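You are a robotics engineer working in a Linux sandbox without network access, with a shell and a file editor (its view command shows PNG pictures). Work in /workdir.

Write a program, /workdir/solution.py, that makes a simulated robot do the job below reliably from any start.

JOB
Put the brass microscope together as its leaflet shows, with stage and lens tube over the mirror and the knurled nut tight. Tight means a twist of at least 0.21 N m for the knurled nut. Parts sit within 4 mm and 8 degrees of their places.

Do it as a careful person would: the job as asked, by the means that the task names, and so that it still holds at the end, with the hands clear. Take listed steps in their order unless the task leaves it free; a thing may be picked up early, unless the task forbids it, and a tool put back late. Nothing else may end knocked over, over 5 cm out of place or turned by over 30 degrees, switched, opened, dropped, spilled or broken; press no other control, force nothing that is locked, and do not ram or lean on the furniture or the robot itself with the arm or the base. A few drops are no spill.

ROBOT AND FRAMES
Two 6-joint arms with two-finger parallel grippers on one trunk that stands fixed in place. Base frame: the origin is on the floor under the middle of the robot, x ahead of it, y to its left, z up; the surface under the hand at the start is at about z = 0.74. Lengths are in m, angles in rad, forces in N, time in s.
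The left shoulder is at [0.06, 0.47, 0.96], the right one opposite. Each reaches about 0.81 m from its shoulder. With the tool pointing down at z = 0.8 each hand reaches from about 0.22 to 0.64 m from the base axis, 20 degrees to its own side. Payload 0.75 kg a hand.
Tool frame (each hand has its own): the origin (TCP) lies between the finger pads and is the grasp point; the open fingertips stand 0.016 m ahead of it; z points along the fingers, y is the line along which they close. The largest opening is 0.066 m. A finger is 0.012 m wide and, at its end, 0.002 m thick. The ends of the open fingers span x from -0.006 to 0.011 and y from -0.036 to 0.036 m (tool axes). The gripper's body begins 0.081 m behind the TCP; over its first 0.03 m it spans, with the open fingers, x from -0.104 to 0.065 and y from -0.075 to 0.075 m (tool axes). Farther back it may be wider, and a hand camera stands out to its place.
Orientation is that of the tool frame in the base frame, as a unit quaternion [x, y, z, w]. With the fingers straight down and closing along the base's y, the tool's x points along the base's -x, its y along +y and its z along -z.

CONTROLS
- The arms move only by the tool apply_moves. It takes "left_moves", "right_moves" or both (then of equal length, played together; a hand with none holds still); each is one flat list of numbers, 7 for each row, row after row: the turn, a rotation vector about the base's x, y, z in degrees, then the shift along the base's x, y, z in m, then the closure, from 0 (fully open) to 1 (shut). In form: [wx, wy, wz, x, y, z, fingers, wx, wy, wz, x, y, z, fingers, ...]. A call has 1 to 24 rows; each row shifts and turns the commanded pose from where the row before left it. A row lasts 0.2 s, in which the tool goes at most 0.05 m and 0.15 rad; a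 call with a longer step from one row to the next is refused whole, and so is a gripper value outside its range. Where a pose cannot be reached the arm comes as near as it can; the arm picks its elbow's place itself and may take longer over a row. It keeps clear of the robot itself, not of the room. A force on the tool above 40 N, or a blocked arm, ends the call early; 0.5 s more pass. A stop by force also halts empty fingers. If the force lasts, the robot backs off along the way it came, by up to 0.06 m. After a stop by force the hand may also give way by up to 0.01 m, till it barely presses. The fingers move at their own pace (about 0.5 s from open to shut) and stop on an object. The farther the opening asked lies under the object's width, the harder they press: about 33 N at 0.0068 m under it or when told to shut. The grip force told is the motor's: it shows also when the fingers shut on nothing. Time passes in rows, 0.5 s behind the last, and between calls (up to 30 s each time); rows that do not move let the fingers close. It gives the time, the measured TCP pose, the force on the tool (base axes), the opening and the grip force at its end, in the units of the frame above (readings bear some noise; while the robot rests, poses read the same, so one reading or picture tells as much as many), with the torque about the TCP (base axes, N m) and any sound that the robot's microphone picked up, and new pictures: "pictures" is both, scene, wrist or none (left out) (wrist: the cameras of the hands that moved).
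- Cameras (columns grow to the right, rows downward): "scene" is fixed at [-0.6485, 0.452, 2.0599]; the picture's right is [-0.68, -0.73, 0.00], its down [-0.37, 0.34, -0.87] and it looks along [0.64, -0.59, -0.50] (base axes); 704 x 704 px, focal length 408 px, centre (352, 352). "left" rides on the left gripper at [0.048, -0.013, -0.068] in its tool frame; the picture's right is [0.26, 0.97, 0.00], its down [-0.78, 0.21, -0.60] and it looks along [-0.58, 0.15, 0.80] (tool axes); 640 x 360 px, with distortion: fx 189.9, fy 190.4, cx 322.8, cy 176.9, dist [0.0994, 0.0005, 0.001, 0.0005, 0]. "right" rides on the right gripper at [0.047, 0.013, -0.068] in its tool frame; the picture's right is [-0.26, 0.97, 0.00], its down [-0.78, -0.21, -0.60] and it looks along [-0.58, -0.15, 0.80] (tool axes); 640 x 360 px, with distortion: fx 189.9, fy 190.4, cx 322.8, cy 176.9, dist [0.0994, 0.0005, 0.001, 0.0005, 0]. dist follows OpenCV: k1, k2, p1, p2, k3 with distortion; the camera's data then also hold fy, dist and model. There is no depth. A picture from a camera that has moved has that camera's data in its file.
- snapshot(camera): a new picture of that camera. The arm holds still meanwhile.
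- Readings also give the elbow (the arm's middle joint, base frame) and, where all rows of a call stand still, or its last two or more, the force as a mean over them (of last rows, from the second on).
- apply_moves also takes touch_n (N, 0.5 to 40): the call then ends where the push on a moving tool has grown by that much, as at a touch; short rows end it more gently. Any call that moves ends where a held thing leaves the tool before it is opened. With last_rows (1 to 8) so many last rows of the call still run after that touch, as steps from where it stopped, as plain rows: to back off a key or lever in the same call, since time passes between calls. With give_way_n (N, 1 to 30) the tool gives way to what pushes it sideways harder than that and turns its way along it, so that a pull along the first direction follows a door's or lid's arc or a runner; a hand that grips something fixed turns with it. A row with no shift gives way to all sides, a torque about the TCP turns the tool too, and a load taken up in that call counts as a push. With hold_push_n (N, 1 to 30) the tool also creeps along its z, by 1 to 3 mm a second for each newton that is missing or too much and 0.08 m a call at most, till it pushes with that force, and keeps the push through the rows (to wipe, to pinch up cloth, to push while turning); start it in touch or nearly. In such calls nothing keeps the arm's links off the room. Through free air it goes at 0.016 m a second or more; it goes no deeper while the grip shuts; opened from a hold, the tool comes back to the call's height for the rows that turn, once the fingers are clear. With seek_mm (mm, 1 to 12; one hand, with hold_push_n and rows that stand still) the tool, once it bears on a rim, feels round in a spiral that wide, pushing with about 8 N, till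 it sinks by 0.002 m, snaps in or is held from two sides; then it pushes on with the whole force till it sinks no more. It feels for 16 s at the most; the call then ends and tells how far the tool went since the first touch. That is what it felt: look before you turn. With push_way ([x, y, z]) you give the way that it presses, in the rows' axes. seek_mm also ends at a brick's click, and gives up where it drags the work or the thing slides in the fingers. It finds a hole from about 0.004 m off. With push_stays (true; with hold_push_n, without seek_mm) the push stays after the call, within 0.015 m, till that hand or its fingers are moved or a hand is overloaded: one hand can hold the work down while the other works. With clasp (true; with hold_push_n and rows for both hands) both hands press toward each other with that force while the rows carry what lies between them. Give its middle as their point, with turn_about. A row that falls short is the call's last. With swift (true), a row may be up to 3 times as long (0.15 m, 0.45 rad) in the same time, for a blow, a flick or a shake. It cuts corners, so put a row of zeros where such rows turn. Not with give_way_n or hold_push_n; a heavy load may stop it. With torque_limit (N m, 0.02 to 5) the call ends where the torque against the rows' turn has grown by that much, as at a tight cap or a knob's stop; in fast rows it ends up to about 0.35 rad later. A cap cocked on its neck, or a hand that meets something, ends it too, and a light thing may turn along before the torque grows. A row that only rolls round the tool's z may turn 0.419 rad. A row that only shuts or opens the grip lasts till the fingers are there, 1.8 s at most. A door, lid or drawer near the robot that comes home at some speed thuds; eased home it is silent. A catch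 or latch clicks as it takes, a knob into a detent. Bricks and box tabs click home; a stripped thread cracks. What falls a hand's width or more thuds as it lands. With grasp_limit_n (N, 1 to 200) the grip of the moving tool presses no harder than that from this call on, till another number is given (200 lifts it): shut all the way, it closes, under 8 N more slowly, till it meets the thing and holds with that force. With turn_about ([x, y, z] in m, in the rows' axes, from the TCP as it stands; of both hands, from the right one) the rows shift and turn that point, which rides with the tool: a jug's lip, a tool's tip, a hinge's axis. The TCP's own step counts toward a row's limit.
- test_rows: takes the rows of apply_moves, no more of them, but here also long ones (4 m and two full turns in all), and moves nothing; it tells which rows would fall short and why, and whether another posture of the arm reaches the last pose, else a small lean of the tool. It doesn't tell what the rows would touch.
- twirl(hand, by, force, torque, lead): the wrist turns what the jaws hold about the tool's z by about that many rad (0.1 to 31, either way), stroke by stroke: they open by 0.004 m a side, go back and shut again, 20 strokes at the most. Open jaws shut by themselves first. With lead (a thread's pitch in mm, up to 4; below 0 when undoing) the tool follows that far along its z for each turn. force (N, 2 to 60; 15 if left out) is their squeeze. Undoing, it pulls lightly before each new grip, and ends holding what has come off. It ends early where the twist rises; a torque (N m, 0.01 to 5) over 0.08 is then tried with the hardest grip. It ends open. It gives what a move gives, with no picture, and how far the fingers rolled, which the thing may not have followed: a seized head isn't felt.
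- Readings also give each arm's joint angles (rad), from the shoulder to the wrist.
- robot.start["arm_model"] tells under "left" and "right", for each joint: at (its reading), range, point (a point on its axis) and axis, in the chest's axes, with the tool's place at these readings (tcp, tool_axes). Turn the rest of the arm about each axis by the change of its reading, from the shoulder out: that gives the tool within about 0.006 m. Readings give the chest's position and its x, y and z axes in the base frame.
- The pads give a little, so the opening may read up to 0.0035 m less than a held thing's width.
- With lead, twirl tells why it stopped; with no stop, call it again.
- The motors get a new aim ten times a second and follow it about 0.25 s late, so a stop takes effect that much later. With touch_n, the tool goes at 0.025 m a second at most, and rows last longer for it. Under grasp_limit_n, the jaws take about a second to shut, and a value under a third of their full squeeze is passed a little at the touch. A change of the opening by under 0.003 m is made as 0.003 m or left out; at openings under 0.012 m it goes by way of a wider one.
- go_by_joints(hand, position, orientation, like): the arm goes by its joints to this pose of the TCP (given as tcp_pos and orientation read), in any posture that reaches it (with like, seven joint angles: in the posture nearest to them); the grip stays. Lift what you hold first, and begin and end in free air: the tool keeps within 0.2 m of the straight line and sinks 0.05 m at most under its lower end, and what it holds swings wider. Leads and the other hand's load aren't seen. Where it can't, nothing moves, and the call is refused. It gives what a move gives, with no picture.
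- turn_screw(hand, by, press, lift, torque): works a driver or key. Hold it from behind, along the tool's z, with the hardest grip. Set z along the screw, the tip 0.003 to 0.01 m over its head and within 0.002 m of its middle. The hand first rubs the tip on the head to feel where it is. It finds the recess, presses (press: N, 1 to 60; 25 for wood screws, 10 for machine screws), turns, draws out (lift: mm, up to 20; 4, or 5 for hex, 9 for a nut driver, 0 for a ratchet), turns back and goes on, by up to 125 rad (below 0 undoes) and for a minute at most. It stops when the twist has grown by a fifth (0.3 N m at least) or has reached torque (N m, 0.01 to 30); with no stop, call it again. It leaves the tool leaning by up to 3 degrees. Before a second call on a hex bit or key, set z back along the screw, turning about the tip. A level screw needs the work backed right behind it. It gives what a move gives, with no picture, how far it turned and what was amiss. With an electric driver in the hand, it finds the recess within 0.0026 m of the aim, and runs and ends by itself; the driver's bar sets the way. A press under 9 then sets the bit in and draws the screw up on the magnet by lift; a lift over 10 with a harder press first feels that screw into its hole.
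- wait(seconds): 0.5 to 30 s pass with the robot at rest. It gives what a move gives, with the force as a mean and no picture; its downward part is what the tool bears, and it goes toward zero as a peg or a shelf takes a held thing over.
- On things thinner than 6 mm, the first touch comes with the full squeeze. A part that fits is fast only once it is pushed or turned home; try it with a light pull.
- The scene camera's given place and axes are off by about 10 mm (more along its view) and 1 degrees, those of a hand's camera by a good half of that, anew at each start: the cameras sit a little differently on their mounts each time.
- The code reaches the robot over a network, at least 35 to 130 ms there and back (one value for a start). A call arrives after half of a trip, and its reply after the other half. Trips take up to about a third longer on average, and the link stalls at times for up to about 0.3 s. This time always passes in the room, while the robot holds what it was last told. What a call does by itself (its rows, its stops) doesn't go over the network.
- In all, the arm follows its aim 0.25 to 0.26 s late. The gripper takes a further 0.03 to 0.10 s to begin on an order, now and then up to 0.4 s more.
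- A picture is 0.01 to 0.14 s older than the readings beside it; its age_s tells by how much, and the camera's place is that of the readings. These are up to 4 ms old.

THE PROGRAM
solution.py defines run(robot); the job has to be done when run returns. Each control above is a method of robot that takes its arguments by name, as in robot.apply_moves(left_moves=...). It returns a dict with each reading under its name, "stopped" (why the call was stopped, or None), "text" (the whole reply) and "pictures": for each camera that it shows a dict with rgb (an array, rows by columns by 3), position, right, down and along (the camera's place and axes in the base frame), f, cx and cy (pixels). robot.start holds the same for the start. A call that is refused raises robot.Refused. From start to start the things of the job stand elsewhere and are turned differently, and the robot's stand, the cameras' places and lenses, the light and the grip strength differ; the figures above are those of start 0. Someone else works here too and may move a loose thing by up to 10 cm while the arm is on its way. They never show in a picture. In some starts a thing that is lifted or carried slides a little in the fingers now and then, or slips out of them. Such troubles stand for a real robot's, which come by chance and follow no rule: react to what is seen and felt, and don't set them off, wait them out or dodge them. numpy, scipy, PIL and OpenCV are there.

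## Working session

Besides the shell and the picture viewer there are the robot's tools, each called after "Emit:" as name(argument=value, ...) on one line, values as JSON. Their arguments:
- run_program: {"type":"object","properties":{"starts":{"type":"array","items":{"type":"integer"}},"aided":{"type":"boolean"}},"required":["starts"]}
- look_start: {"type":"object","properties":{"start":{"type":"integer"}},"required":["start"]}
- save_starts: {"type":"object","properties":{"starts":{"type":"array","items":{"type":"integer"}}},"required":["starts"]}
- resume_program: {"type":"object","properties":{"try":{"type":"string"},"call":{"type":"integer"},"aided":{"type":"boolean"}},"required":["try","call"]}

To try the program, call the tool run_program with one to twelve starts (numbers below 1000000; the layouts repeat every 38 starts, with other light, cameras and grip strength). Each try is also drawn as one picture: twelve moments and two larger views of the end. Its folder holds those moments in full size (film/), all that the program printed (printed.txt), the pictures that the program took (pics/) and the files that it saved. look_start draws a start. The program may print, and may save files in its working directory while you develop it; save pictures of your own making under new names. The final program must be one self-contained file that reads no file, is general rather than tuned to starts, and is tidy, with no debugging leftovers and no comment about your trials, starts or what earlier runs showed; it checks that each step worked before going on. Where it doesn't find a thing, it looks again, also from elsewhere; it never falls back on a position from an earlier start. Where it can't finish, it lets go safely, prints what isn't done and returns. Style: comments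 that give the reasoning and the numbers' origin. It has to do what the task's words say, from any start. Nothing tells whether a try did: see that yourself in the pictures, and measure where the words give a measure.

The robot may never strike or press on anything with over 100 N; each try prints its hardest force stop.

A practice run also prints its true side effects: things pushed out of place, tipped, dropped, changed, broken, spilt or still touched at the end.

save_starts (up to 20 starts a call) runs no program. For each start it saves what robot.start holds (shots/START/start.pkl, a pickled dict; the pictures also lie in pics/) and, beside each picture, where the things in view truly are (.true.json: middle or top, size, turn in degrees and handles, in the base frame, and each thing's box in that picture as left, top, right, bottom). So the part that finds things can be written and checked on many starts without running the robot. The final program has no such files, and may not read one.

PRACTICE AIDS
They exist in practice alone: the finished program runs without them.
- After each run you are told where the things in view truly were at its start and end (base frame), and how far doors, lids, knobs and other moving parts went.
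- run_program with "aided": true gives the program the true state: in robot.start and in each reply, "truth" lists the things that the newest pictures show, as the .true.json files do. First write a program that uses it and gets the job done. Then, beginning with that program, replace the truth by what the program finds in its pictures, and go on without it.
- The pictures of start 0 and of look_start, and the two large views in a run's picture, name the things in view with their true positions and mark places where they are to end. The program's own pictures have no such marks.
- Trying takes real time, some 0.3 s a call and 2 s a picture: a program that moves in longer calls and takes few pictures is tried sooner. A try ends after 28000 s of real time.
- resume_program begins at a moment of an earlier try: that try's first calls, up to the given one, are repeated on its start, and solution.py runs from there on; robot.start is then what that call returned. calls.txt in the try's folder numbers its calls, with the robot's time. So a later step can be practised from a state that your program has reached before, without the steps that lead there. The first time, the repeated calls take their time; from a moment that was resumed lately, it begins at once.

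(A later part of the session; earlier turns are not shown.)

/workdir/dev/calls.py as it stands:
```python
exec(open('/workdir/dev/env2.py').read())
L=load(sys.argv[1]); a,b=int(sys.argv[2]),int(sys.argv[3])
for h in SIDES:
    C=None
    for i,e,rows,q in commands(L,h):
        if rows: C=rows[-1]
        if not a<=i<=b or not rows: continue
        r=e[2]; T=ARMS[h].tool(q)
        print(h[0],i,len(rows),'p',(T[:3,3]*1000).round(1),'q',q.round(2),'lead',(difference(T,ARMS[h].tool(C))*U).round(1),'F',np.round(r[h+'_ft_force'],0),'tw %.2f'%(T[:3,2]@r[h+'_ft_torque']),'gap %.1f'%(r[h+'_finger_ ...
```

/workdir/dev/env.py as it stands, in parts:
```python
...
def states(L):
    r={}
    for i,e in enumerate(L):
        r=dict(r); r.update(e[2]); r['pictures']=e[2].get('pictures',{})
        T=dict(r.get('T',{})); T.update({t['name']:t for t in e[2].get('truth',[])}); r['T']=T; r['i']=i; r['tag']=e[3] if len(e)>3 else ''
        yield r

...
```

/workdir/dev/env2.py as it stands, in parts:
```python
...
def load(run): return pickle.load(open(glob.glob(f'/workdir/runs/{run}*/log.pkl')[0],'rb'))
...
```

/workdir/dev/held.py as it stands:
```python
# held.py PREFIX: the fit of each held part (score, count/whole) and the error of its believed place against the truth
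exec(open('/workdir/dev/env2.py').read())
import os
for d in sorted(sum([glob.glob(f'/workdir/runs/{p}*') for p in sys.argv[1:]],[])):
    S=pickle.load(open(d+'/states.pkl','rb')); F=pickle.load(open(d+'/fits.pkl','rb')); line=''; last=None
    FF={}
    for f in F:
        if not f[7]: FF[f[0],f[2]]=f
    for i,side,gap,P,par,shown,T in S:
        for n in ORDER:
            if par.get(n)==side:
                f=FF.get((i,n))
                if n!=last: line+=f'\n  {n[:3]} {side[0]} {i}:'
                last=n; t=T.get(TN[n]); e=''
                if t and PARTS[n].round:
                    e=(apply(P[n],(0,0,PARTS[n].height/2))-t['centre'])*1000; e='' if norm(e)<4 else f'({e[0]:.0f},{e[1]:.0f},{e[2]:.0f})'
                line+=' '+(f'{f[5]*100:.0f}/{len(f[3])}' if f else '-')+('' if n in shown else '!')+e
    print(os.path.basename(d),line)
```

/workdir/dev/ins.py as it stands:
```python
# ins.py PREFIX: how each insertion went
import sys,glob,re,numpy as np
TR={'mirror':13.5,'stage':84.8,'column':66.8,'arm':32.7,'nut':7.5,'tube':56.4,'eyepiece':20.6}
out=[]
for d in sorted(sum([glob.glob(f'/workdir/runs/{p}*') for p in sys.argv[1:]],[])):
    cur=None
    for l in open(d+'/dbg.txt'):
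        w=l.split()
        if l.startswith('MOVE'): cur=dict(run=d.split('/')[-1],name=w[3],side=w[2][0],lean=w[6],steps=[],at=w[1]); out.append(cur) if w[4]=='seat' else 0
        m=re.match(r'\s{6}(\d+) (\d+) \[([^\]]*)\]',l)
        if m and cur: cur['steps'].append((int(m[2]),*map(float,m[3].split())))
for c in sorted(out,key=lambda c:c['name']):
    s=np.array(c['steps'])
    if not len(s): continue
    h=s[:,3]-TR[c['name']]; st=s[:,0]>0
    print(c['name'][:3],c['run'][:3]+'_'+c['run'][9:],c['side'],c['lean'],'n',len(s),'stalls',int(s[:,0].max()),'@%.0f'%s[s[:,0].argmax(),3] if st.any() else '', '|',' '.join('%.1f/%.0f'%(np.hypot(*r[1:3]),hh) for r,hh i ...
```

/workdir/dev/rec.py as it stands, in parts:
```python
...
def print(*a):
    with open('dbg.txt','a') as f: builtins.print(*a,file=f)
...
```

View /tmp/a.png

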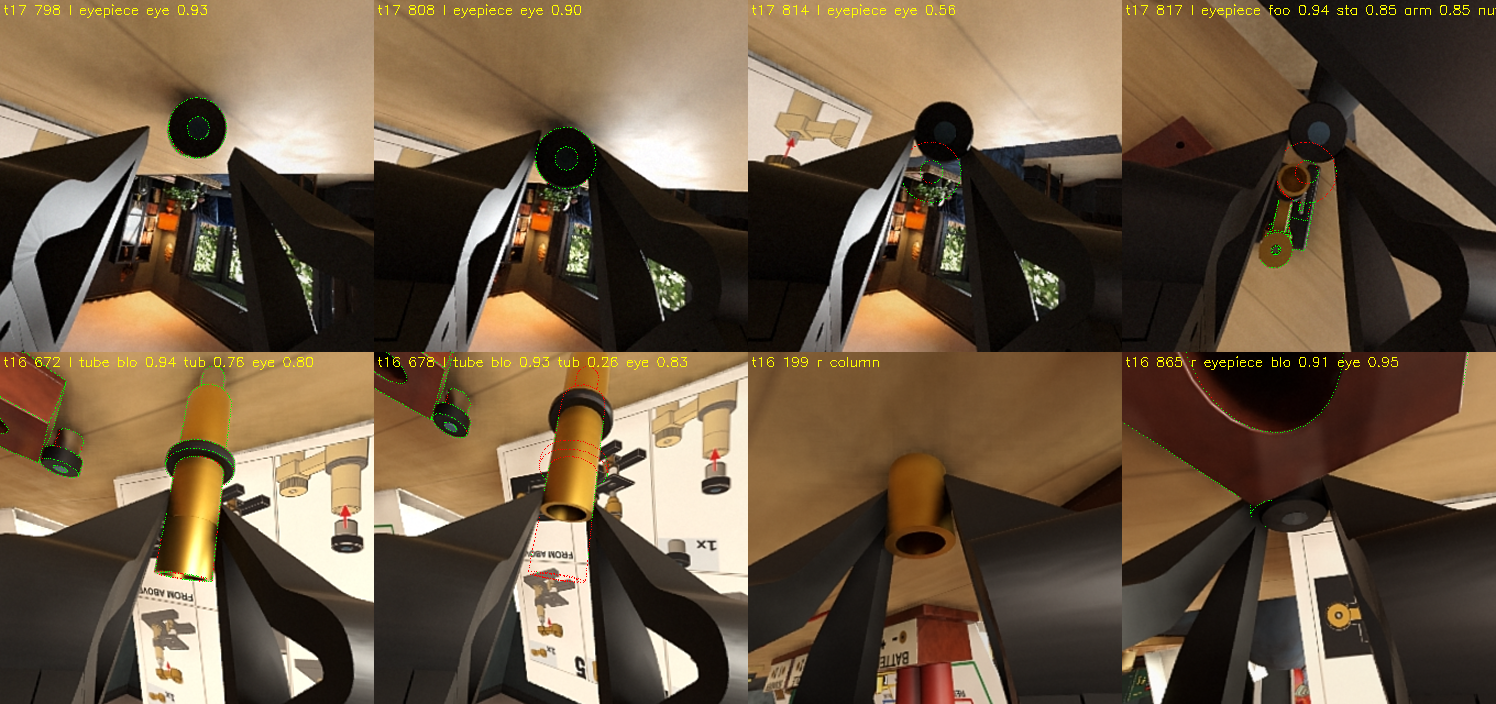

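```bash
cd /workdir; export OMP_NUM_THREADS=1 OPENBLAS_NUM_THREADS=1; python3 dev/held.py 029 032 033 | grep -E "^0|!" | cut -c1-200 | grep -B1 '!' | grep -v '^--'; awk '/^MOVE 388/,/^MOVE 469/' runs/033_start35/dbg.txt | grep -v cand | cut -c1-100 | awk 'NR<16||NR%3==0';  awk '/^MOVE 583/,/round nut/' runs/033_start35/dbg.txt | grep -v cand | cut -c1-200 | awk 'NR<16||NR%3==0'
```

```text
029_start0 
  col l 244: 31/173!(-11,-8,-2) 51/192!(-11,-8,-1) 45/155!(-9,-8,-0) 49/182!(-9,-8,0) 62/164(-1,-0,-7) 93/211(-4,2,1)
  tub l 739: 69/471 75/473 74/475 67/481(-5,1,1) 65/478(-4,1,1) 35/404!(-3,-1,4) 66/410(-5,-1,1)
029_start16 
  col r 245: -! -! -! -!
  eye r 791: -!(1,-4,-1) -! -! -! -! 40/87!(29,13,64)
MOVE 388 left nut seat lean 45 [  0.18  -0.06 -56.18  36.15 249.59 141.97]
     pre 416 [-0.47  1.13 17.39] -3.448660237338861
     pre 417 [ 0.02 -0.74 15.17] -3.448660237338861
     pre 418 [ 0.76 -1.72 12.45] -1.6953897377188323
     pre 420 [-0.24 -0.26  7.22] -1.6354778014869438
     pre 421 [-0.53  0.15  3.97] -1.1653315010709047
      422 0 [-0.85  0.39  9.34] [0. 0. 0.] push 4.0
      423 0 [-0.48 -0.45  8.04] [0. 0. 0.] push 5.1
      424 0 [-0.42 -0.38  7.95] [0. 0. 0.] push 6.7
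      425 1 [-0.84 -1.94  7.94] [0. 0. 0.] push 9.1
      426 2 [-0.84 -1.99  7.9 ] [-0.33  0.3   0.  ] push 10.0
      428 3 [-0.84 -1.98  7.71] [ 0.06 -0.63  0.  ] push 10.0
      429 4 [-0.83 -1.9   7.78] [0.47 0.62 0.  ] push 10.0
      430 5 [-0.82 -1.65  7.8 ] [-0.89 -0.16  0.  ] push 10.0
      431 6 [-0.34  0.52  7.92] [ 0.85 -0.54  0.  ] push 10.0
      434 9 [-0.35  0.73  7.91] [1.2  0.44 0.  ] push 10.0
      437 12 [-0.32  0.76  7.89] [0.45 1.42 0.  ] push 10.0
      441 15 [-0.17  0.76  7.7 ] [-0.97  1.38  0.  ] push 10.0
      444 18 [-0.36 -0.04  7.68] [-1.85  0.08  0.  ] push 10.0
      447 21 [-0.35 -0.15  7.74] [-1.29 -1.55  0.  ] push 10.0
      451 24 [-0.08 -0.28  7.5 ] [ 0.48 -2.11  0.  ] push 10.0
      454 27 [ 0.02 -0.33  7.58] [ 2.08 -0.96  0.  ] push 10.0
      457 30 [ 0.07 -0.11  7.59] [2.14 1.13 0.  ] push 10.0
      461 33 [ 0.31 -0.14  7.58] [0.43 2.51 0.  ] push 10.0
TROUBLE 463 the nut didn't go in
MOVE 583 left nut seat lean 45 [ -0.17   0.05  -0.18  -2.24  -1.39 -51.84]
     pre 587 [ 1.26  0.38 10.07] -5.541613229538984
     pre 589 [ 0.94 -0.24 10.02] -5.541613229538984
     pre 590 [ 1.09 -0.27  8.  ] -5.541613229538984
     pre 591 [ 0.24 -0.11  5.37] -2.0220993490180854
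      592 0 [-0.92  2.03  8.4 ] [0. 0. 0.] push 4.0
      593 0 [-1.28  1.63  7.93] [0. 0. 0.] push 3.7
      594 1 [-0.85 -1.02  7.87] [0. 0. 0.] push 5.8
      595 2 [-0.91 -1.81  7.89] [-0.33  0.3   0.  ] push 8.2
      597 3 [-1.28 -1.77  7.75] [ 0.06 -0.63  0.  ] push 10.0
      598 4 [-1.29 -1.71  7.65] [0.47 0.62 0.  ] push 10.0
      599 5 [-1.35 -1.62  7.65] [-0.89 -0.16  0.  ] push 10.0
      600 6 [-1.33 -1.3   7.74] [ 0.85 -0.54  0.  ] push 10.0
      601 7 [-1.3  -0.72  7.66] [-0.29  1.06  0.  ] push 10.0
      602 8 [-1.43  0.    7.64] [-0.55 -1.06  0.  ] push 10.0
      605 11 [-1.2   1.08  7.71] [ 0.6  -1.29  0.  ] push 10.0
      609 14 [-0.91  0.98  7.44] [ 1.58 -0.35  0.  ] push 10.0
      612 17 [-0.68  0.66  7.45] [1.38 1.16 0.  ] push 10.0
      615 20 [-0.16  0.11  7.47] [-0.09  1.96  0.  ] push 10.0
      619 23 [-0.13  0.04  7.42] [-1.73  1.2   0.  ] push 10.0
      622 26 [ 0.02 -0.41  7.22] [-2.14 -0.69  0.  ] push 10.0
      625 29 [ 0.13 -0.46  7.25] [-0.8  -2.24  0.  ] push 10.0
      628 32 [ 0.19 -0.38  7.26] [ 1.36 -2.11  0.  ] push 10.0
      632 0 [1.52 0.28 0.27] [0. 0. 0.] push 9.5Traceback (most recent call last):
  File "/workdir/dev/held.py", line 5, in <module>
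    S=pickle.load(open(d+'/states.pkl','rb')); F=pickle.load(open(d+'/fits.pkl','rb')); line=''; last=None
                  ~~~~^^^^^^^^^^^^^^^^^^^^^^
FileNotFoundError: [Errno 2] No such file or directory: '/workdir/runs/029_start17/states.pkl'
```

```bash
cd /workdir; export OMP_NUM_THREADS=1 OPENBLAS_NUM_THREADS=1; python3 - <<'E'
import pickle,numpy as np
np.set_printoptions(precision=1,suppress=True,linewidth=200)
S=pickle.load(open('/workdir/runs/033_start35/states.pkl','rb'))
for s in S:
    if 400<s[0]<640 and s[4].get('nut')=='left':
        T=s[6]; n=np.array(T['knurled nut']['centre']); a=T['microscope arm']; 
        d=np.array([np.cos(np.radians(a['yaw']-90)),np.sin(np.radians(a['yaw']-90)),0]); post=np.array(a['centre'])-0.0321*d
        P=s[3]; b=(P['nut']@[0,0,0.0075,1]-P['arm']@[0,0,0,1])[:3]; f=(P['nut']@[0,0,0.0075,1]-P['foot']@[0,0,0,1])[:3]
        print(s[0],'true nut-post',(n-post)[:2]*1000,n[2],'tilt',T['knurled nut']['tilt'],'belief',b[:2]*1000,f*1000,'tilt %.1f'%np.degrees(np.arccos(P['nut'][2,2])),s[5])
E
python3 dev/over.py /tmp/a.png 3 2 200 40 440 260 033_start35:414 033_start35:426 033_start35:450 033_start35:414r 033_start35:426r 033_start35:450r
```

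```text
404 true nut-post [ -36.6 -249.6] 0.748 tilt 0 belief [ -37.2 -249.9] [ -37.7 -249.8    6.7] tilt 0.3 ['block', 'nut', None, 'left']
410 true nut-post [ -34.6 -250.6] 0.794 tilt 1 belief [ -35.5 -250.3] [ -35.9 -250.2   52.8] tilt 0.3 ['block', 'nut', None, 'left']
412 true nut-post [-0.6  1.4] 0.926 tilt 2 belief [-1.1  2.9] [ -1.3   3.  186.3] tilt 1.7 ['foot', 'block', 'stage', 'arm', 'nut', 'tube', None, None, 'foot', 'foot', 'left', None]
418 true nut-post [ 1.4 -2.6] 0.907 tilt 0 belief [ 1.  -1.1] [  1.   -1.  167.3] tilt 0.3 ['foot', 'block', 'stage', 'column', 'arm', 'nut', None, None, 'foot', 'foot', 'foot', 'left']
426 true nut-post [ 1.4 -3.6] 0.896 tilt 1 belief [ 0.9 -2.2] [  0.9  -2.1 156.3] tilt 0.8 ['foot', 'block', 'stage', 'column', 'arm', 'nut', 'eyepiece', None, None, 'foot', 'foot', 'foot', 'left', None]
437 true nut-post [-1.6 -1.6] 0.896 tilt 0 belief [-1.4 -0.3] [ -1.2  -0.1 156.2] tilt 0.1 ['foot', 'block', 'stage', 'column', 'arm', 'nut', 'eyepiece', None, None, 'foot', 'foot', 'foot', 'left', None]
448 true nut-post [-0.6 -2.6] 0.896 tilt 1 belief [-0.5 -0.8] [ -0.3  -0.6 156.1] tilt 0.4 ['foot', 'block', 'stage', 'column', 'arm', 'nut', 'eyepiece', None, None, 'foot', 'foot', 'foot', 'left', None]
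459 true nut-post [ 0.4 -2.6] 0.896 tilt 0 belief [-0.2 -0.5] [ -0.   -0.3 156.1] tilt 0.1 ['foot', 'block', 'stage', 'column', 'arm', 'nut', 'eyepiece', None, None, 'foot', 'foot', 'foot', 'left', None]
468 true nut-post [ 0.4 -1.6] 0.942 tilt 0 belief [ 0.3 -0.2] [  0.5  -0.  202.5] tilt 0.3 ['foot', 'block', 'arm', 'nut', None, None, 'foot', 'left']
470 true nut-post [-1.6 -1.6] 0.922 tilt 1 belief [-1.6  0.8] [ -1.3   1.  182.7] tilt 1.5 ['foot', 'block', 'stage', 'arm', 'nut', 'tube', 'eyepiece', None, None, 'foot', 'foot', 'left', None, None]
473 true nut-post [ 1.4 -1.6] 0.908 tilt 1 belief [1.4 0.8] [  1.7   0.9 168.9] tilt 0.3 ['foot', 'block', 'stage', 'column', 'arm', 'nut', 'eyepiece', None, None, 'foot', 'foot', 'foot', 'left', None]
483 true nut-post [-0.6 -3.6] 0.896 tilt 0 belief [-0.6 -1.5] [ -0.3  -1.4 156.2] tilt 0.3 ['foot', 'block', 'stage', 'column', 'arm', 'nut', 'eyepiece', None, None, 'foot', 'foot', 'foot', 'left', None]
494 true nut-post [-0.6 -2.6] 0.896 tilt 1 belief [-1.3 -0.9] [ -1.   -0.7 156. ] tilt 0.1 ['foot', 'block', 'stage', 'column', 'arm', 'nut', 'eyepiece', None, None, 'foot', 'foot', 'foot', 'left', None]
505 true nut-post [-0.6 -2.6] 0.896 tilt 1 belief [-0.9 -0.7] [ -0.6  -0.6 156. ] tilt 0.2 ['foot', 'block', 'stage', 'column', 'arm', 'nut', 'eyepiece', None, None, 'foot', 'foot', 'foot', 'left', None]
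516 true nut-post [ 0.4 -2.6] 0.896 tilt 1 belief [-0.4 -0.4] [ -0.1  -0.3 156. ] tilt 0.2 ['foot', 'block', 'stage', 'column', 'arm', 'nut', 'eyepiece', None, None, 'foot', 'foot', 'foot', 'left', None]
525 true nut-post [ 1.4 -0.6] 0.941 tilt 0 belief [0.8 1. ] [  1.1   1.1 200.8] tilt 0.3 ['foot', 'block', 'arm', 'nut', None, None, 'foot', 'left']
527 true nut-post [0.4 0.4] 0.925 tilt 1 belief [-0.4  2.1] [ -0.1   2.2 184.9] tilt 1.3 ['foot', 'block', 'stage', 'arm', 'nut', 'tube', 'eyepiece', None, None, 'foot', 'foot', 'left', None, None]
531 true nut-post [ 0.4 -2.6] 0.909 tilt 1 belief [ 0.  -0.6] [  0.3  -0.5 168.9] tilt 0.4 ['foot', 'block', 'stage', 'arm', 'nut', 'eyepiece', None, None, 'foot', 'foot', 'left', None]
540 true nut-post [ 1.4 -3.6] 0.896 tilt 1 belief [ 0.6 -1.6] [  0.9  -1.5 156.2] tilt 0.5 ['foot', 'block', 'stage', 'column', 'arm', 'nut', 'eyepiece', None, None, 'foot', 'foot', 'foot', 'left', None]
551 true nut-post [-1.6 -2.6] 0.896 tilt 1 belief [-2.  -0.2] [ -1.7  -0.1 156. ] tilt 0.4 ['foot', 'block', 'stage', 'column', 'arm', 'nut', 'eyepiece', None, None, 'foot', 'foot', 'foot', 'left', None]
562 true nut-post [-0.6 -2.6] 0.896 tilt 1 belief [-0.8 -0.7] [ -0.5  -0.6 155.9] tilt 0.4 ['foot', 'block', 'stage', 'column', 'arm', 'nut', 'eyepiece', None, None, 'foot', 'foot', 'foot', 'left', None]
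573 true nut-post [ 0.4 -2.6] 0.896 tilt 1 belief [-0.5 -0.3] [ -0.2  -0.2 156. ] tilt 0.6 ['foot', 'block', 'stage', 'column', 'arm', 'nut', 'eyepiece', None, None, 'foot', 'foot', 'foot', 'left', None]
582 true nut-post [ 2.4 -0.6] 0.94 tilt 1 belief [1.7 1.1] [  2.    1.2 200.3] tilt 0.3 ['foot', 'block', 'arm', 'nut', None, None, 'foot', 'left']
584 true nut-post [ 0.4 -0.6] 0.924 tilt 1 belief [-0.2  1.2] [  0.2   1.3 184.3] tilt 1.4 ['foot', 'block', 'stage', 'arm', 'nut', 'tube', None, None, 'foot', 'foot', 'left', None]
587 true nut-post [ 0.4 -1.6] 0.906 tilt 1 belief [-0.3  0.8] [  0.1   0.8 166.2] tilt 0.2 ['foot', 'block', 'stage', 'column', 'arm', 'nut', 'eyepiece', None, None, 'foot', 'foot', 'foot', 'left', None]
595 true nut-post [ 0.4 -4.6] 0.896 tilt 1 belief [ 0.  -2.2] [  0.4  -2.2 156.2] tilt 0.7 ['foot', 'block', 'stage', 'column', 'arm', 'nut', 'eyepiece', None, None, 'foot', 'foot', 'foot', 'left', None]
606 true nut-post [-1.6 -2.6] 0.896 tilt 1 belief [-2.  -0.4] [ -1.7  -0.4 156. ] tilt 0.3 ['foot', 'block', 'stage', 'column', 'arm', 'nut', 'eyepiece', None, None, 'foot', 'foot', 'foot', 'left', None]
617 true nut-post [-0.6 -2.6] 0.896 tilt 1 belief [-0.7 -0.3] [ -0.4  -0.2 156. ] tilt 0.3 ['foot', 'block', 'stage', 'column', 'arm', 'nut', 'eyepiece', None, None, 'foot', 'foot', 'foot', 'left', None]
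628 true nut-post [ 0.4 -1.6] 0.896 tilt 1 belief [-0.2 -0.1] [  0.2  -0.  155.9] tilt 0.2 ['foot', 'block', 'stage', 'column', 'arm', 'nut', 'eyepiece', None, None, 'foot', 'foot', 'foot', 'left', None]
```

View /tmp/a.png

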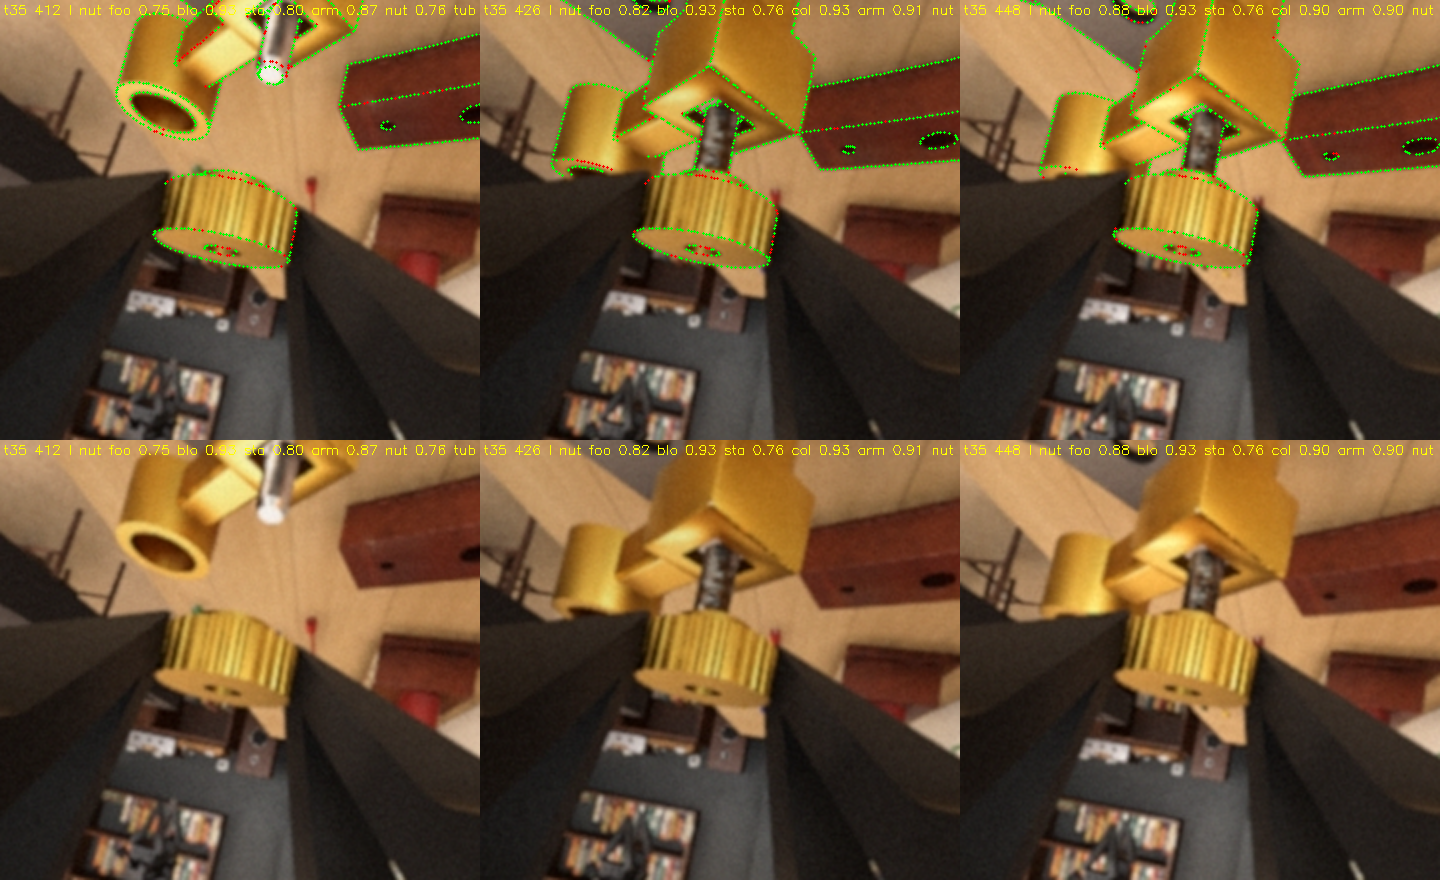

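```bash
cd /workdir; export OMP_NUM_THREADS=1 OPENBLAS_NUM_THREADS=1; grep -l seek_mm dev/*.py dev/src_v*/* 2>/dev/null; grep -n -B3 -A6 seek_mm dev/e*.py | head -60; ls runs/*/states.pkl | tr '\n' ' '; python3 dev/ins.py 032 033 | awk '$8>=3' | cut -c1-120; python3 dev/ins.py 032 033 | wc -l; python3 dev/calls.py 033_start35 422 446 | cut -c1-160
```

```text
dev/e5.py
dev/e9.py
dev/e5.py-84-        h=max(end,h-0.006); hand.line(goal(h),pace=0.006,free=False); print('  down',round(h*1000,1),off(),hand.force)
dev/e5.py-85-        if off()[5]-h*1000>6:
dev/e5.py-86-            look(rig,hand); report(rig,n)
dev/e5.py:87:            r=hand.play([],rest=2,hold_push_n=8,seek_mm=4,push_way=[0,0,-1]); print('  SEEK',{k:v for k,v in r.items() if not k.startswith(('left','right','chest','truth','text','pict'))},off()); hand.command=hand.joints
dev/e5.py-88-            h=off()[5]/1000
dev/e5.py-89-            if h>part.travel-0.003: break
dev/e5.py-90-            end=min(end,h-1e-5) if False else end
dev/e5.py-91-            R.seeks=getattr(R,'__dict__').get('seeks',0)+1
dev/e5.py-92-            if R.seeks>8: break
dev/e5.py-93-    look(rig,hand); print('  off',off()); report(rig,n)
--
dev/e9.py-75-    ok=hand.steer(goal(part.travel+0.004),0.8*MM,point=B.local[n][:3,3],tries=12); print('  settled',ok,len(R.log),off())
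dev/e9.py-76-    for k in range(4):
dev/e9.py-77-        before=difference(hand.reading,hand.command)*U
dev/e9.py:78:        r=hand.play([],rest=2,hold_push_n=6,seek_mm=3,push_way=[0,0,-1]); print('  SEEK',len(R.log)-1,extra(r),off(),hand.force,'lead was',before); hand.command=hand.reading
dev/e9.py-79-        look(rig,hand); print('  off',off()); report(rig,n); report(rig,'foot')
dev/e9.py-80-        if off()[5]<(2 if n!='nut' else 15): break
dev/e9.py-81-def release(rig,hand,n):
dev/e9.py-82-    B=rig.belief; part=PARTS[n]; R=rig.robot
dev/e9.py-83-    hand.set_gap(part.holds[0].width+0.016); B.hang(n,'foot'); hand.holds=None; B.loosen(n,spread(np.array([1,1,0 if part.is_round else 1])*DEG,1*MM))
dev/e9.py-84-    hand.steer(raised(hand.place,max(0.05,0.92-hand.place[2,3])),stride=0.02,tries=0); look(rig,hand); print('  rests',change_from(part.seat,B.local[n])*U); report(rig,n); report(rig,'foot')
runs/019_start1/states.pkl runs/019_start3/states.pkl runs/019_start4/states.pkl runs/019_start6/states.pkl runs/019_start7/states.pkl runs/019_start9/states.pkl runs/022_start1/states.pkl runs/022_start3/states.pkl runs/022_start4/states.pkl runs/022_start6/states.pkl runs/022_start7/states.pkl runs/022_start9/states.pkl runs/023_start9/states.pkl runs/024_start9/states.pkl runs/025_start7/states.pkl runs/025_start9/states.pkl runs/026_start0/states.pkl runs/026_start1/states.pkl runs/026_start10/states.pkl runs/026_start12/states.pkl runs/026_start13/states.pkl runs/026_start14/states.pkl runs/026_start2/states.pkl runs/026_start3/states.pkl runs/026_start4/states.pkl runs/026_start5/states.pkl runs/026_start6/states.pkl runs/026_start8/states.pkl runs/029_start0/states.pkl runs/029_start11/states.pkl runs/029_start15/states.pkl runs/029_start16/states.pkl runs/029_start18/states.pkl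 runs/029_start19/states.pkl runs/029_start20/states.pkl runs/029_start21/states.pkl runs/029_start32/states.pkl runs/029_start7/states.pkl runs/029_start8/states.pkl runs/032_start22/states.pkl runs/032_start23/states.pkl runs/032_start24/states.pkl runs/032_start25/states.pkl runs/032_start26/states.pkl runs/032_start27/states.pkl runs/033_start16/states.pkl runs/033_start17/states.pkl runs/033_start18/states.pkl runs/033_start21/states.pkl runs/033_start28/states.pkl runs/033_start29/states.pkl runs/033_start30/states.pkl runs/033_start31/states.pkl runs/033_start33/states.pkl runs/033_start34/states.pkl runs/033_start35/states.pkl runs/033_start37/states.pkl runs/034_start16/states.pkl runs/035_start16/states.pkl runs/036_start31/states.pkl runs/037_start0/states.pkl arm 033_28 l 0 n 15 stalls 7 @1 | 1.0/-2 0.4/-6 0.6/-10 0.6/-14 1.0/-17
arm 033_30 l 5 n 21 stalls 9 @17 | 1.5/-3 1.6/-7 2.0/-7 1.0/-7 0.1/-7
arm 033_35 l 30 n 33 stalls 23 @12 | 0.8/-1 0.8/-1 1.2/-4 1.3/-5 2.7/-10
arm 033_37 l 5 n 25 stalls 10 @12 | 1.5/2 0.5/1 0.7/1 0.9/1 0.7/1
col 032_26 l 75 n 18 stalls 5 @43 | 1.5/-2 1.1/-6 1.6/-12 0.9/-17 1.2/-17
col 033_16 r 20 n 25 stalls 4 @42 | 1.8/2 1.6/2 0.9/-1 1.6/-3 0.7/-6
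col 033_17 l 20 n 21 stalls 3 @39 | 1.4/3 0.6/-3 1.1/-6 0.5/-10 0.6/-14
col 033_29 r 40 n 36 stalls 14 @47 | 2.9/1 1.3/-2 1.7/-2 0.6/-1 0.6/-2
col 033_34 l 10 n 38 stalls 14 @48 | 0.8/2 0.7/1 0.5/-1 1.5/-1 0.7/-1
eye 033_16 r 25 n 38 stalls 35 @16 | 1.6/2 1.2/-2 2.2/-3 1.5/-3 1.6/-3
eye 033_16 r 19 n 38 stalls 35 @17 | 0.5/2 0.8/-2 0.7/-3 1.6/-3 1.8/-3
eye 033_16 r 19 n 37 stalls 35 @17 | 1.2/-3 1.0/-3 0.8/-3 0.9/-3 0.9/-4
eye 033_16 r 21 n 19 stalls 10 @16 | 0.6/-1 0.4/-3 0.2/-3 1.2/-3 1.0/-3
eye 033_35 l 10 n 8 stalls 3 @9 | 0.5/1 1.1/0 2.5/0 2.5/0 2.1/-11
mir 032_26 l 35 n 14 stalls 8 @10 | 2.6/3 2.3/2 2.4/2 2.5/2 2.5/2
mir 033_21 r 25 n 14 stalls 9 @10 | 0.6/2 1.0/2 1.4/2 3.3/1 3.5/1
mir 033_28 r 20 n 22 stalls 14 @45 | 3.8/13 1.6/7 1.3/8 3.1/1 3.5/1
mir 033_29 r 25 n 9 stalls 4 @9 | 1.0/1 1.0/1 1.0/1 3.7/1 3.5/1
mir 033_30 l 20 n 16 stalls 9 @11 | 1.3/2 2.0/1 2.7/1 2.7/1 2.9/1
mir 033_33 r 15 n 38 stalls 35 @14 | 0.3/3 0.3/1 1.1/1 1.2/1 1.3/1
mir 033_35 r 30 n 13 stalls 6 @11 | 0.7/2 1.7/1 3.4/1 3.6/1 3.5/1
mir 033_37 r 40 n 9 stalls 3 @11 | 1.9/3 1.8/1 2.1/1 2.6/1 2.7/1
nut 033_35 l 45 n 38 stalls 35 @8 | 0.9/2 0.7/1 0.6/0 2.1/0 2.2/0
nut 033_35 l 45 n 38 stalls 35 @8 | 0.3/2 0.4/0 0.9/0 1.0/0 1.0/0
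nut 033_35 l 45 n 37 stalls 35 @8 | 0.7/0 1.1/0 1.7/0 1.7/0 1.7/0
nut 033_35 l 45 n 37 stalls 34 @1 | 2.2/1 2.1/0 1.3/0 2.0/0 2.2/0
sta 032_26 l 0 n 36 stalls 14 @65 | 0.2/-1 0.6/-8 1.5/-10 1.6/-10 1.4/-10
sta 033_28 l 0 n 30 stalls 6 @63 | 2.1/-5 1.2/-5 1.2/-7 1.0/-10 1.4/-11
sta 033_30 l 5 n 25 stalls 4 @63 | 1.2/-4 0.8/-8 1.5/-11 0.9/-12 1.9/-11
tub 033_16 l 35 n 52 stalls 35 @29 | 1.1/-2 0.2/-5 0.9/-7 1.2/-7 2.4/-7
tub 033_21 r 35 n 22 stalls 3 @33 | 4.5/2 3.1/-1 0.8/-4 1.5/-8 1.6/-11
tub 033_33 r 0 n 33 stalls 11 @34 | 0.8/2 1.1/-1 1.1/-3 1.5/-6 1.0/-7
tub 033_35 l 10 n 23 stalls 8 @6 | 2.5/-3 1.0/-9 0.6/-13 0.6/-16 0.7/-20
104
l 422 1 p [491.  133.5 897.8] q [ 0.42  0.73  1.17  0.76  1.33 -1.78] lead [-0.2 -1.2  0.8 -0.7 -2.7 -2.7] F [-1.  1.  4.] tw -0.05 gap 29.0   
l 423 1 p [491.  133.6 897.7] q [ 0.41  0.73  1.17  0.77  1.33 -1.77] lead [-0.1 -1.1  0.9 -0.8 -2.4 -5.5] F [-1.  2.  7.] tw 0.03 gap 29.0   
l 424 1 p [491.9 132.4 897.6] q [ 0.41  0.74  1.17  0.78  1.32 -1.78] lead [ 0.5 -1.   0.7 -1.7 -0.8 -7.8] F [1. 2. 8.] tw -0.06 gap 29.0   
l 425 1 p [491.9 132.4 897.5] q [ 0.41  0.74  1.17  0.78  1.32 -1.78] lead [ 1.2 -1.2  0.4 -2.8  0.3 -8.7] F [ 4. -0. 10.] tw -0.02 gap 29.0   
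l 426 1 p [491.9 132.4 897.5] q [ 0.41  0.73  1.17  0.78  1.32 -1.78] lead [ 1.2 -1.2  0.4 -2.8  0.3 -8.7] F [ 4. -0. 10.] tw 0.02 gap 29.0 P  
l 427 1 p [491.8 132.4 897.5] q [ 0.41  0.73  1.17  0.78  1.32 -1.78] lead [ 1.6 -1.1  0.3 -2.8  1.2 -8.8] F [ 3. -2.  9.] tw -0.04 gap 29.0   
l 428 1 p [491.8 132.4 897.6] q [ 0.41  0.73  1.17  0.77  1.32 -1.77] lead [ 1.9 -1.3 -0.2 -3.9  3.3 -8.9] F [ 1. -2.  9.] tw 0.02 gap 29.0   
l 429 1 p [491.6 132.5 897.7] q [ 0.42  0.73  1.17  0.76  1.32 -1.77] lead [ 1.9 -1.  -0.2 -4.7  3.4 -8.9] F [ 5. -3.  7.] tw 0.06 gap 29.0   
l 430 1 p [490.3 134.1 897.9] q [ 0.42  0.73  1.17  0.76  1.33 -1.77] lead [ 1.5 -1.1  0.1 -2.8  3.5 -9. ] F [ 0. -2.  7.] tw 0.06 gap 29.0   
l 431 1 p [490.2 134.2 897.9] q [ 0.42  0.73  1.16  0.76  1.33 -1.77] lead [ 1.3 -1.2  0.3 -3.7  3.7 -8.8] F [ 7. -4.  8.] tw 0.03 gap 29.0   
l 432 1 p [490.2 134.2 897.9] q [ 0.42  0.73  1.17  0.76  1.33 -1.77] lead [ 1.  -1.2  0.3 -2.4  2.5 -8.8] F [ 6. -2.  9.] tw -0.04 gap 29.0   
l 433 1 p [490.1 134.2 897.9] q [ 0.42  0.73  1.17  0.76  1.33 -1.77] lead [ 0.8 -1.1  0.4 -1.7  3.9 -8.8] F [ 5. -3. 10.] tw 0.01 gap 29.0   
l 434 1 p [490.  134.3 897.8] q [ 0.42  0.72  1.18  0.76  1.31 -1.78] lead [ 1.  -0.9  0.2 -2.4  2.7 -8.7] F [ 6. -3. 10.] tw -0.05 gap 29.0   
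l 435 1 p [490.  134.3 897.9] q [ 0.41  0.73  1.17  0.77  1.33 -1.78] lead [ 1.1 -1.1  0.5  0.   2.5 -8.9] F [-4.  3.  6.] tw 0.02 gap 29.0   
l 436 1 p [490.  134.3 897.8] q [ 0.41  0.73  1.17  0.77  1.33 -1.78] lead [ 1.3 -1.1  0.6 -0.8  3.6 -8.7] F [ 2. -1.  8.] tw 0.02 gap 29.0   
l 437 1 p [490.  134.3 897.8] q [ 0.41  0.73  1.17  0.77  1.33 -1.78] lead [ 1.3 -1.1  0.6 -0.8  3.6 -8.7] F [ 1. -1.  8.] tw -0.00 gap 29.0 P  
l 438 1 p [490.  134.3 897.8] q [ 0.41  0.73  1.17  0.77  1.33 -1.78] lead [ 1.4 -1.3  0.7 -0.   1.5 -8.8] F [-2. -0.  8.] tw -0.01 gap 29.0   
l 439 1 p [490.2 134.3 897.9] q [ 0.42  0.73  1.17  0.75  1.33 -1.77] lead [ 1.  -1.1  1.1  1.7  2.9 -8.9] F [-7.  2.  7.] tw 0.06 gap 29.0   
l 440 1 p [490.3 134.3 897.9] q [ 0.42  0.73  1.17  0.75  1.33 -1.77] lead [ 0.7 -1.1  1.4 -0.1  2.4 -8.8] F [ 1.  0. 10.] tw 0.02 gap 29.0   
l 441 1 p [490.5 134.  897.8] q [ 0.42  0.73  1.17  0.76  1.32 -1.77] lead [ 0.7 -1.3  1.2  2.   1.3 -8.7] F [-6.  3.  9.] tw 0.02 gap 29.0   
l 442 1 p [490.6 134.  897.8] q [ 0.42  0.73  1.17  0.76  1.32 -1.77] lead [ 0.6 -1.3  1.1  1.6  3.5 -8.8] F [-2.  1.  8.] tw -0.02 gap 29.0   
l 443 1 p [490.7 133.7 897.8] q [ 0.42  0.73  1.17  0.76  1.32 -1.77] lead [ 0.7 -1.3  0.9  0.6  1.8 -8.8] F [-1.  0.  9.] tw -0.01 gap 29.0   
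l 444 1 p [490.8 133.6 897.8] q [ 0.42  0.73  1.17  0.76  1.32 -1.77] lead [ 0.7 -1.4  0.8  2.9  2.9 -8.8] F [-8.  4.  9.] tw -0.07 gap 29.0   
l 445 1 p [490.7 133.7 897.7] q [ 0.41  0.73  1.18  0.77  1.32 -1.78] lead [ 1.1 -1.4  0.8  0.8  4.1 -8.7] F [ 3. -3. 10.] tw -0.07 gap 29.0   
l 446 1 p [490.7 133.7 897.8] q [ 0.41  0.73  1.18  0.77  1.32 -1.78] lead [ 1.4 -1.4  0.7  2.   2.  -8.9] F [-2.  1.  9.] tw -0.06 gap 29.0   
```

```bash
cd /workdir; export OMP_NUM_THREADS=1 OPENBLAS_NUM_THREADS=1; for r in 033_start21:113 033_start29:86 033_start35:152 033_start28:95 033_start33:127; do echo "== $r"; awk "/^MOVE ${r#*:} /{f=1;print;next} /^MOVE/{f=0} f" runs/${r%:*}/dbg.txt | cut -c1-130 | awk 'NR<24||NR%4==0'; done
```

```text
== 033_start21:113
MOVE 113 right mirror seat lean 25 [ -2.63   1.23  15.25  20.23 277.55 -14.26]
     pre 141 [ 0.48 -0.7  17.91] -5.709501808239259
     pre 142 [-0.95 -0.37 17.13] -5.709501808239259
     pre 143 [ 0.17  0.67 12.  ] -4.402417346410226
     pre 145 [-0.56  0.2   7.81] -4.0504592500687275
     pre 146 [-0.91 -1.15  5.74] -4.0504592500687275
      147 0 [-0.05  0.58 15.51] [0. 0. 0.] push 4.0
      148 0 [-0.84  0.58 15.12] [0. 0. 0.] push 4.2
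      149 1 [-1.07  0.83 15.13] [0. 0. 0.] push 6.3
      150 2 [-3.08 -1.18 14.86] [-0.33  0.3  33.63] push 8.7
      152 3 [-3.31 -1.17 14.37] [ 0.06 -0.63 17.99] push 10.0
      153 4 [ 0.09  2.31 14.27] [  0.47   0.62 -24.01] push 10.0
      154 5 [ 0.19  2.42 14.24] [ -0.89  -0.16 -30.84] push 10.0
      155 6 [-1.72  0.72 14.03] [ 0.85 -0.54  7.51] push 10.0
      156 7 [-1.84  0.46 14.01] [-0.29  1.06 34.86] push 10.0
      157 8 [-0.21  1.16 14.28] [-0.55 -1.06 11.14] push 10.0
      158 9 [ 1.71  0.78 10.37] [  1.2    0.44 -28.9 ] push 10.0
      159 0 [0.63 0.29 6.73] [0. 0. 0.] push 11.3
      160 0 [ 0.27 -0.03  1.12] [0. 0. 0.] push 12.7
      161 0 [-0.18 -0.36  1.13] [0. 0. 0.] push 13.0
  rests [ 0.89 -1.88  0.67  2.59  0.36  2.06] [mirror [0.409, 0.092, 0.77] -60 t0]
== 033_start29:86
MOVE 86 right mirror seat lean 25 [  0.84   1.6    2.09 -91.6  161.99 -14.58]
     pre 110 [-2.05 -1.35 18.94] -2.92109041180153
     pre 111 [-1.59 -0.33 15.25] -1.9826340967878187
     pre 112 [-0.26  1.16 10.45] -2.0863603609753953
     pre 114 [-0.25 -0.1   6.85] -1.8252431660842439
     pre 115 [-0.85  0.1   4.07] -0.99622000100648
      116 0 [-0.73  0.69 14.69] [0. 0. 0.] push 4.0
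      117 0 [-1.04  0.12 14.69] [0. 0. 0.] push 4.7
      118 1 [-0.98 -0.14 14.59] [0. 0. 0.] push 7.1
      119 2 [-2.4  -2.85 14.59] [-0.33  0.3  33.63] push 9.4
      121 3 [-2.1  -2.83 14.47] [ 0.06 -0.63 17.99] push 10.0
      122 4 [ 1.76 -0.07  9.4 ] [  0.47   0.62 -24.01] push 10.0
      123 0 [1.12 0.23 5.06] [0. 0. 0.] push 10.6
      124 0 [ 0.79 -0.04  1.3 ] [0. 0. 0.] push 11.6
      125 0 [-0.08 -0.45  1.18] [0. 0. 0.] push 13.0
  rests [-0.46 -1.63 -1.37  1.54 -0.69  1.58] [mirror [0.391, 0.074, 0.77] -78 t0]
== 033_start35:152
MOVE 152 right mirror seat lean 30 [ -0.25   1.28   6.46 -89.39 159.94 -14.39]
     pre 176 [ 0.11 -0.88 16.87] -2.4334987454457613
     pre 177 [ 0.67 -1.12 13.76] -1.5827796724125245
     pre 179 [ 2.46 -0.76  5.78] -3.5191439597717435
      180 0 [ 0.5  -0.48 15.32] [0. 0. 0.] push 4.0
      181 0 [-0.31 -1.64 14.27] [0. 0. 0.] push 4.0
      182 0 [-2.12 -2.63 14.26] [0. 0. 0.] push 5.8
      183 1 [-2.56 -2.54 14.19] [0. 0. 0.] push 8.2
      184 2 [-2.51 -2.46 14.13] [-0.33  0.3  33.63] push 10.0
      186 3 [-1.22 -1.81 13.94] [ 0.06 -0.63 17.99] push 10.0
      187 4 [ 1.49  0.83 14.08] [  0.47   0.62 -24.01] push 10.0
      188 5 [ 2.35  2.34 13.73] [ -0.89  -0.16 -30.84] push 10.0
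      189 6 [ 0.34 -0.04 11.18] [ 0.85 -0.54  7.51] push 10.0
      190 6 [0.17 0.12 6.79] [ 0.85 -0.54  7.51] push 10.0
      191 0 [-0.01  0.    5.02] [0. 0. 0.] push 11.0
      192 0 [0.38 0.1  1.1 ] [0. 0. 0.] push 13.5
      193 0 [-0.18  0.06  0.91] [0. 0. 0.] push 14.8
  rests [-0.08 -1.3   1.29  1.27  0.38  0.65] [mirror [0.448, 0.092, 0.77] -48 t0]
== 033_start28:95
MOVE 95 right mirror seat lean 20 [  1.54   1.3  -13.71 -37.63 189.8  -15.75]
     pre 126 [-0.41 -2.63 21.01] -2.406403987348815
     pre 127 [ 1.08 -0.38 16.39] -3.188496612316105
     pre 128 [2.53 1.11 4.62] -8.16301131851053
      130 0 [ 0.65 -3.72 26.6 ] [0. 0. 0.] push 4.0
      131 1 [ 0.34 -1.59 20.43] [0. 0. 0.] push 10.0
      132 1 [ 0.13 -1.3  21.13] [0. 0. 0.] push 8.7
      133 2 [ 0.03 -3.08 14.48] [-0.33  0.3  33.63] push 10.0
      134 2 [-0.45 -3.43 14.47] [-0.33  0.3  33.63] push 8.4
      136 3 [-0.47 -0.13 14.42] [ 0.06 -0.63 17.99] push 10.0
      137 4 [-2.4  -2.88 29.44] [  0.47   0.62 -24.01] push 10.0
      138 5 [-2.91 -5.31 35.69] [ -0.89  -0.16 -30.84] push 10.0
      139 6 [-0.83 -0.62 15.4 ] [ 0.85 -0.54  7.51] push 10.0
      140 6 [-2.35 -3.36 15.7 ] [ 0.85 -0.54  7.51] push 2.0
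      141 7 [-2.06 -2.69 14.1 ] [-0.29  1.06 34.86] push 4.6
      142 7 [-0.51  1.57 14.16] [-0.29  1.06 34.86] push 6.0
      143 8 [-0.7  -1.46 18.25] [-0.55 -1.06 11.14] push 8.5
      144 9 [-2.5  -3.24 27.03] [  1.2    0.44 -28.9 ] push 10.0
      145 10 [-3.57 -4.89 32.6 ] [ -1.25   0.51 -26.6 ] push 10.0
      146 11 [-1.34 -1.   17.7 ] [ 0.6  -1.29 14.67] push 10.0
      147 11 [-0.59 -2.01 14.86] [ 0.6  -1.29 14.67] push 3.5
      148 11 [-0.05 -2.09 14.03] [ 0.6  -1.29 14.67] push 4.2
      149 11 [-0.05 -1.88 13.99] [ 0.6  -1.29 14.67] push 6.1
      150 12 [-0.29 -2.28 13.97] [ 0.45  1.42 34.44] push 8.4
== 033_start33:127
MOVE 127 right mirror seat lean 15 [  -0.4    -0.21  -10.53 -191.79  127.01  -14.98]
     pre 156 [-0.69 -2.04 18.99] -0.07675437122334638
     pre 157 [-1.28 -3.1  17.48] -0.07675437122334638
     pre 158 [-0.99 -2.81 13.49] 1.2297636830761443
     pre 160 [0.91 0.06 8.4 ] 1.0379048296719644
     pre 161 [-0.05 -0.66  5.69] 1.7416175517627595
      162 0 [-0.27 -0.11 16.39] [0. 0. 0.] push 4.0
      163 0 [-0.27 -0.13 14.78] [0. 0. 0.] push 4.7
      164 0 [-0.81 -0.76 14.58] [0. 0. 0.] push 6.2
      165 1 [-0.81 -0.86 14.58] [0. 0. 0.] push 8.4
      166 2 [-0.91 -0.93 14.56] [-0.33  0.3  33.63] push 10.0
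      168 3 [-0.76 -0.75 14.43] [ 0.06 -0.63 17.99] push 10.0
      169 4 [-0.57 -0.83 14.43] [  0.47   0.62 -24.01] push 10.0
      170 5 [-0.57 -0.97 14.44] [ -0.89  -0.16 -30.84] push 10.0
      171 6 [-0.55 -0.87 14.42] [ 0.85 -0.54  7.51] push 10.0
      172 7 [-0.55 -0.79 14.4 ] [-0.29  1.06 34.86] push 10.0
      173 8 [-0.41 -0.66 14.42] [-0.55 -1.06 11.14] push 10.0
      174 9 [ 0.12  0.41 14.39] [  1.2    0.44 -28.9 ] push 10.0
      175 10 [ 0.08  0.41 14.37] [ -1.25   0.51 -26.6 ] push 10.0
      176 11 [ 0.34  0.25 14.36] [ 0.6  -1.29 14.67] push 10.0
      177 12 [ 0.47  0.26 14.38] [ 0.45  1.42 34.44] push 10.0
      179 13 [ 0.17 -0.11 14.28] [-1.35 -0.78  3.76] push 10.0
      180 14 [ 0.35  0.08 14.33] [  1.58  -0.35 -32.43] push 10.0
      181 15 [ 0.51  0.32 14.33] [ -0.97   1.38 -21.11] push 10.0
      185 19 [ 0.16 -0.   14.08] [  1.35  -1.35 -34.45] push 10.0
      190 23 [ 0.31 -0.52 14.23] [ -1.73   1.2  -11.17] push 10.0
      194 27 [ 0.07 -0.67 14.26] [ 2.08 -0.96 23.99] push 10.0
      198 31 [ 0.1  -0.57 14.21] [-2.38  0.63 33.64] push 10.0
      203 35 [ 0.61  0.39 14.13] [ 2.62 -0.21  7.54] push 10.0
```

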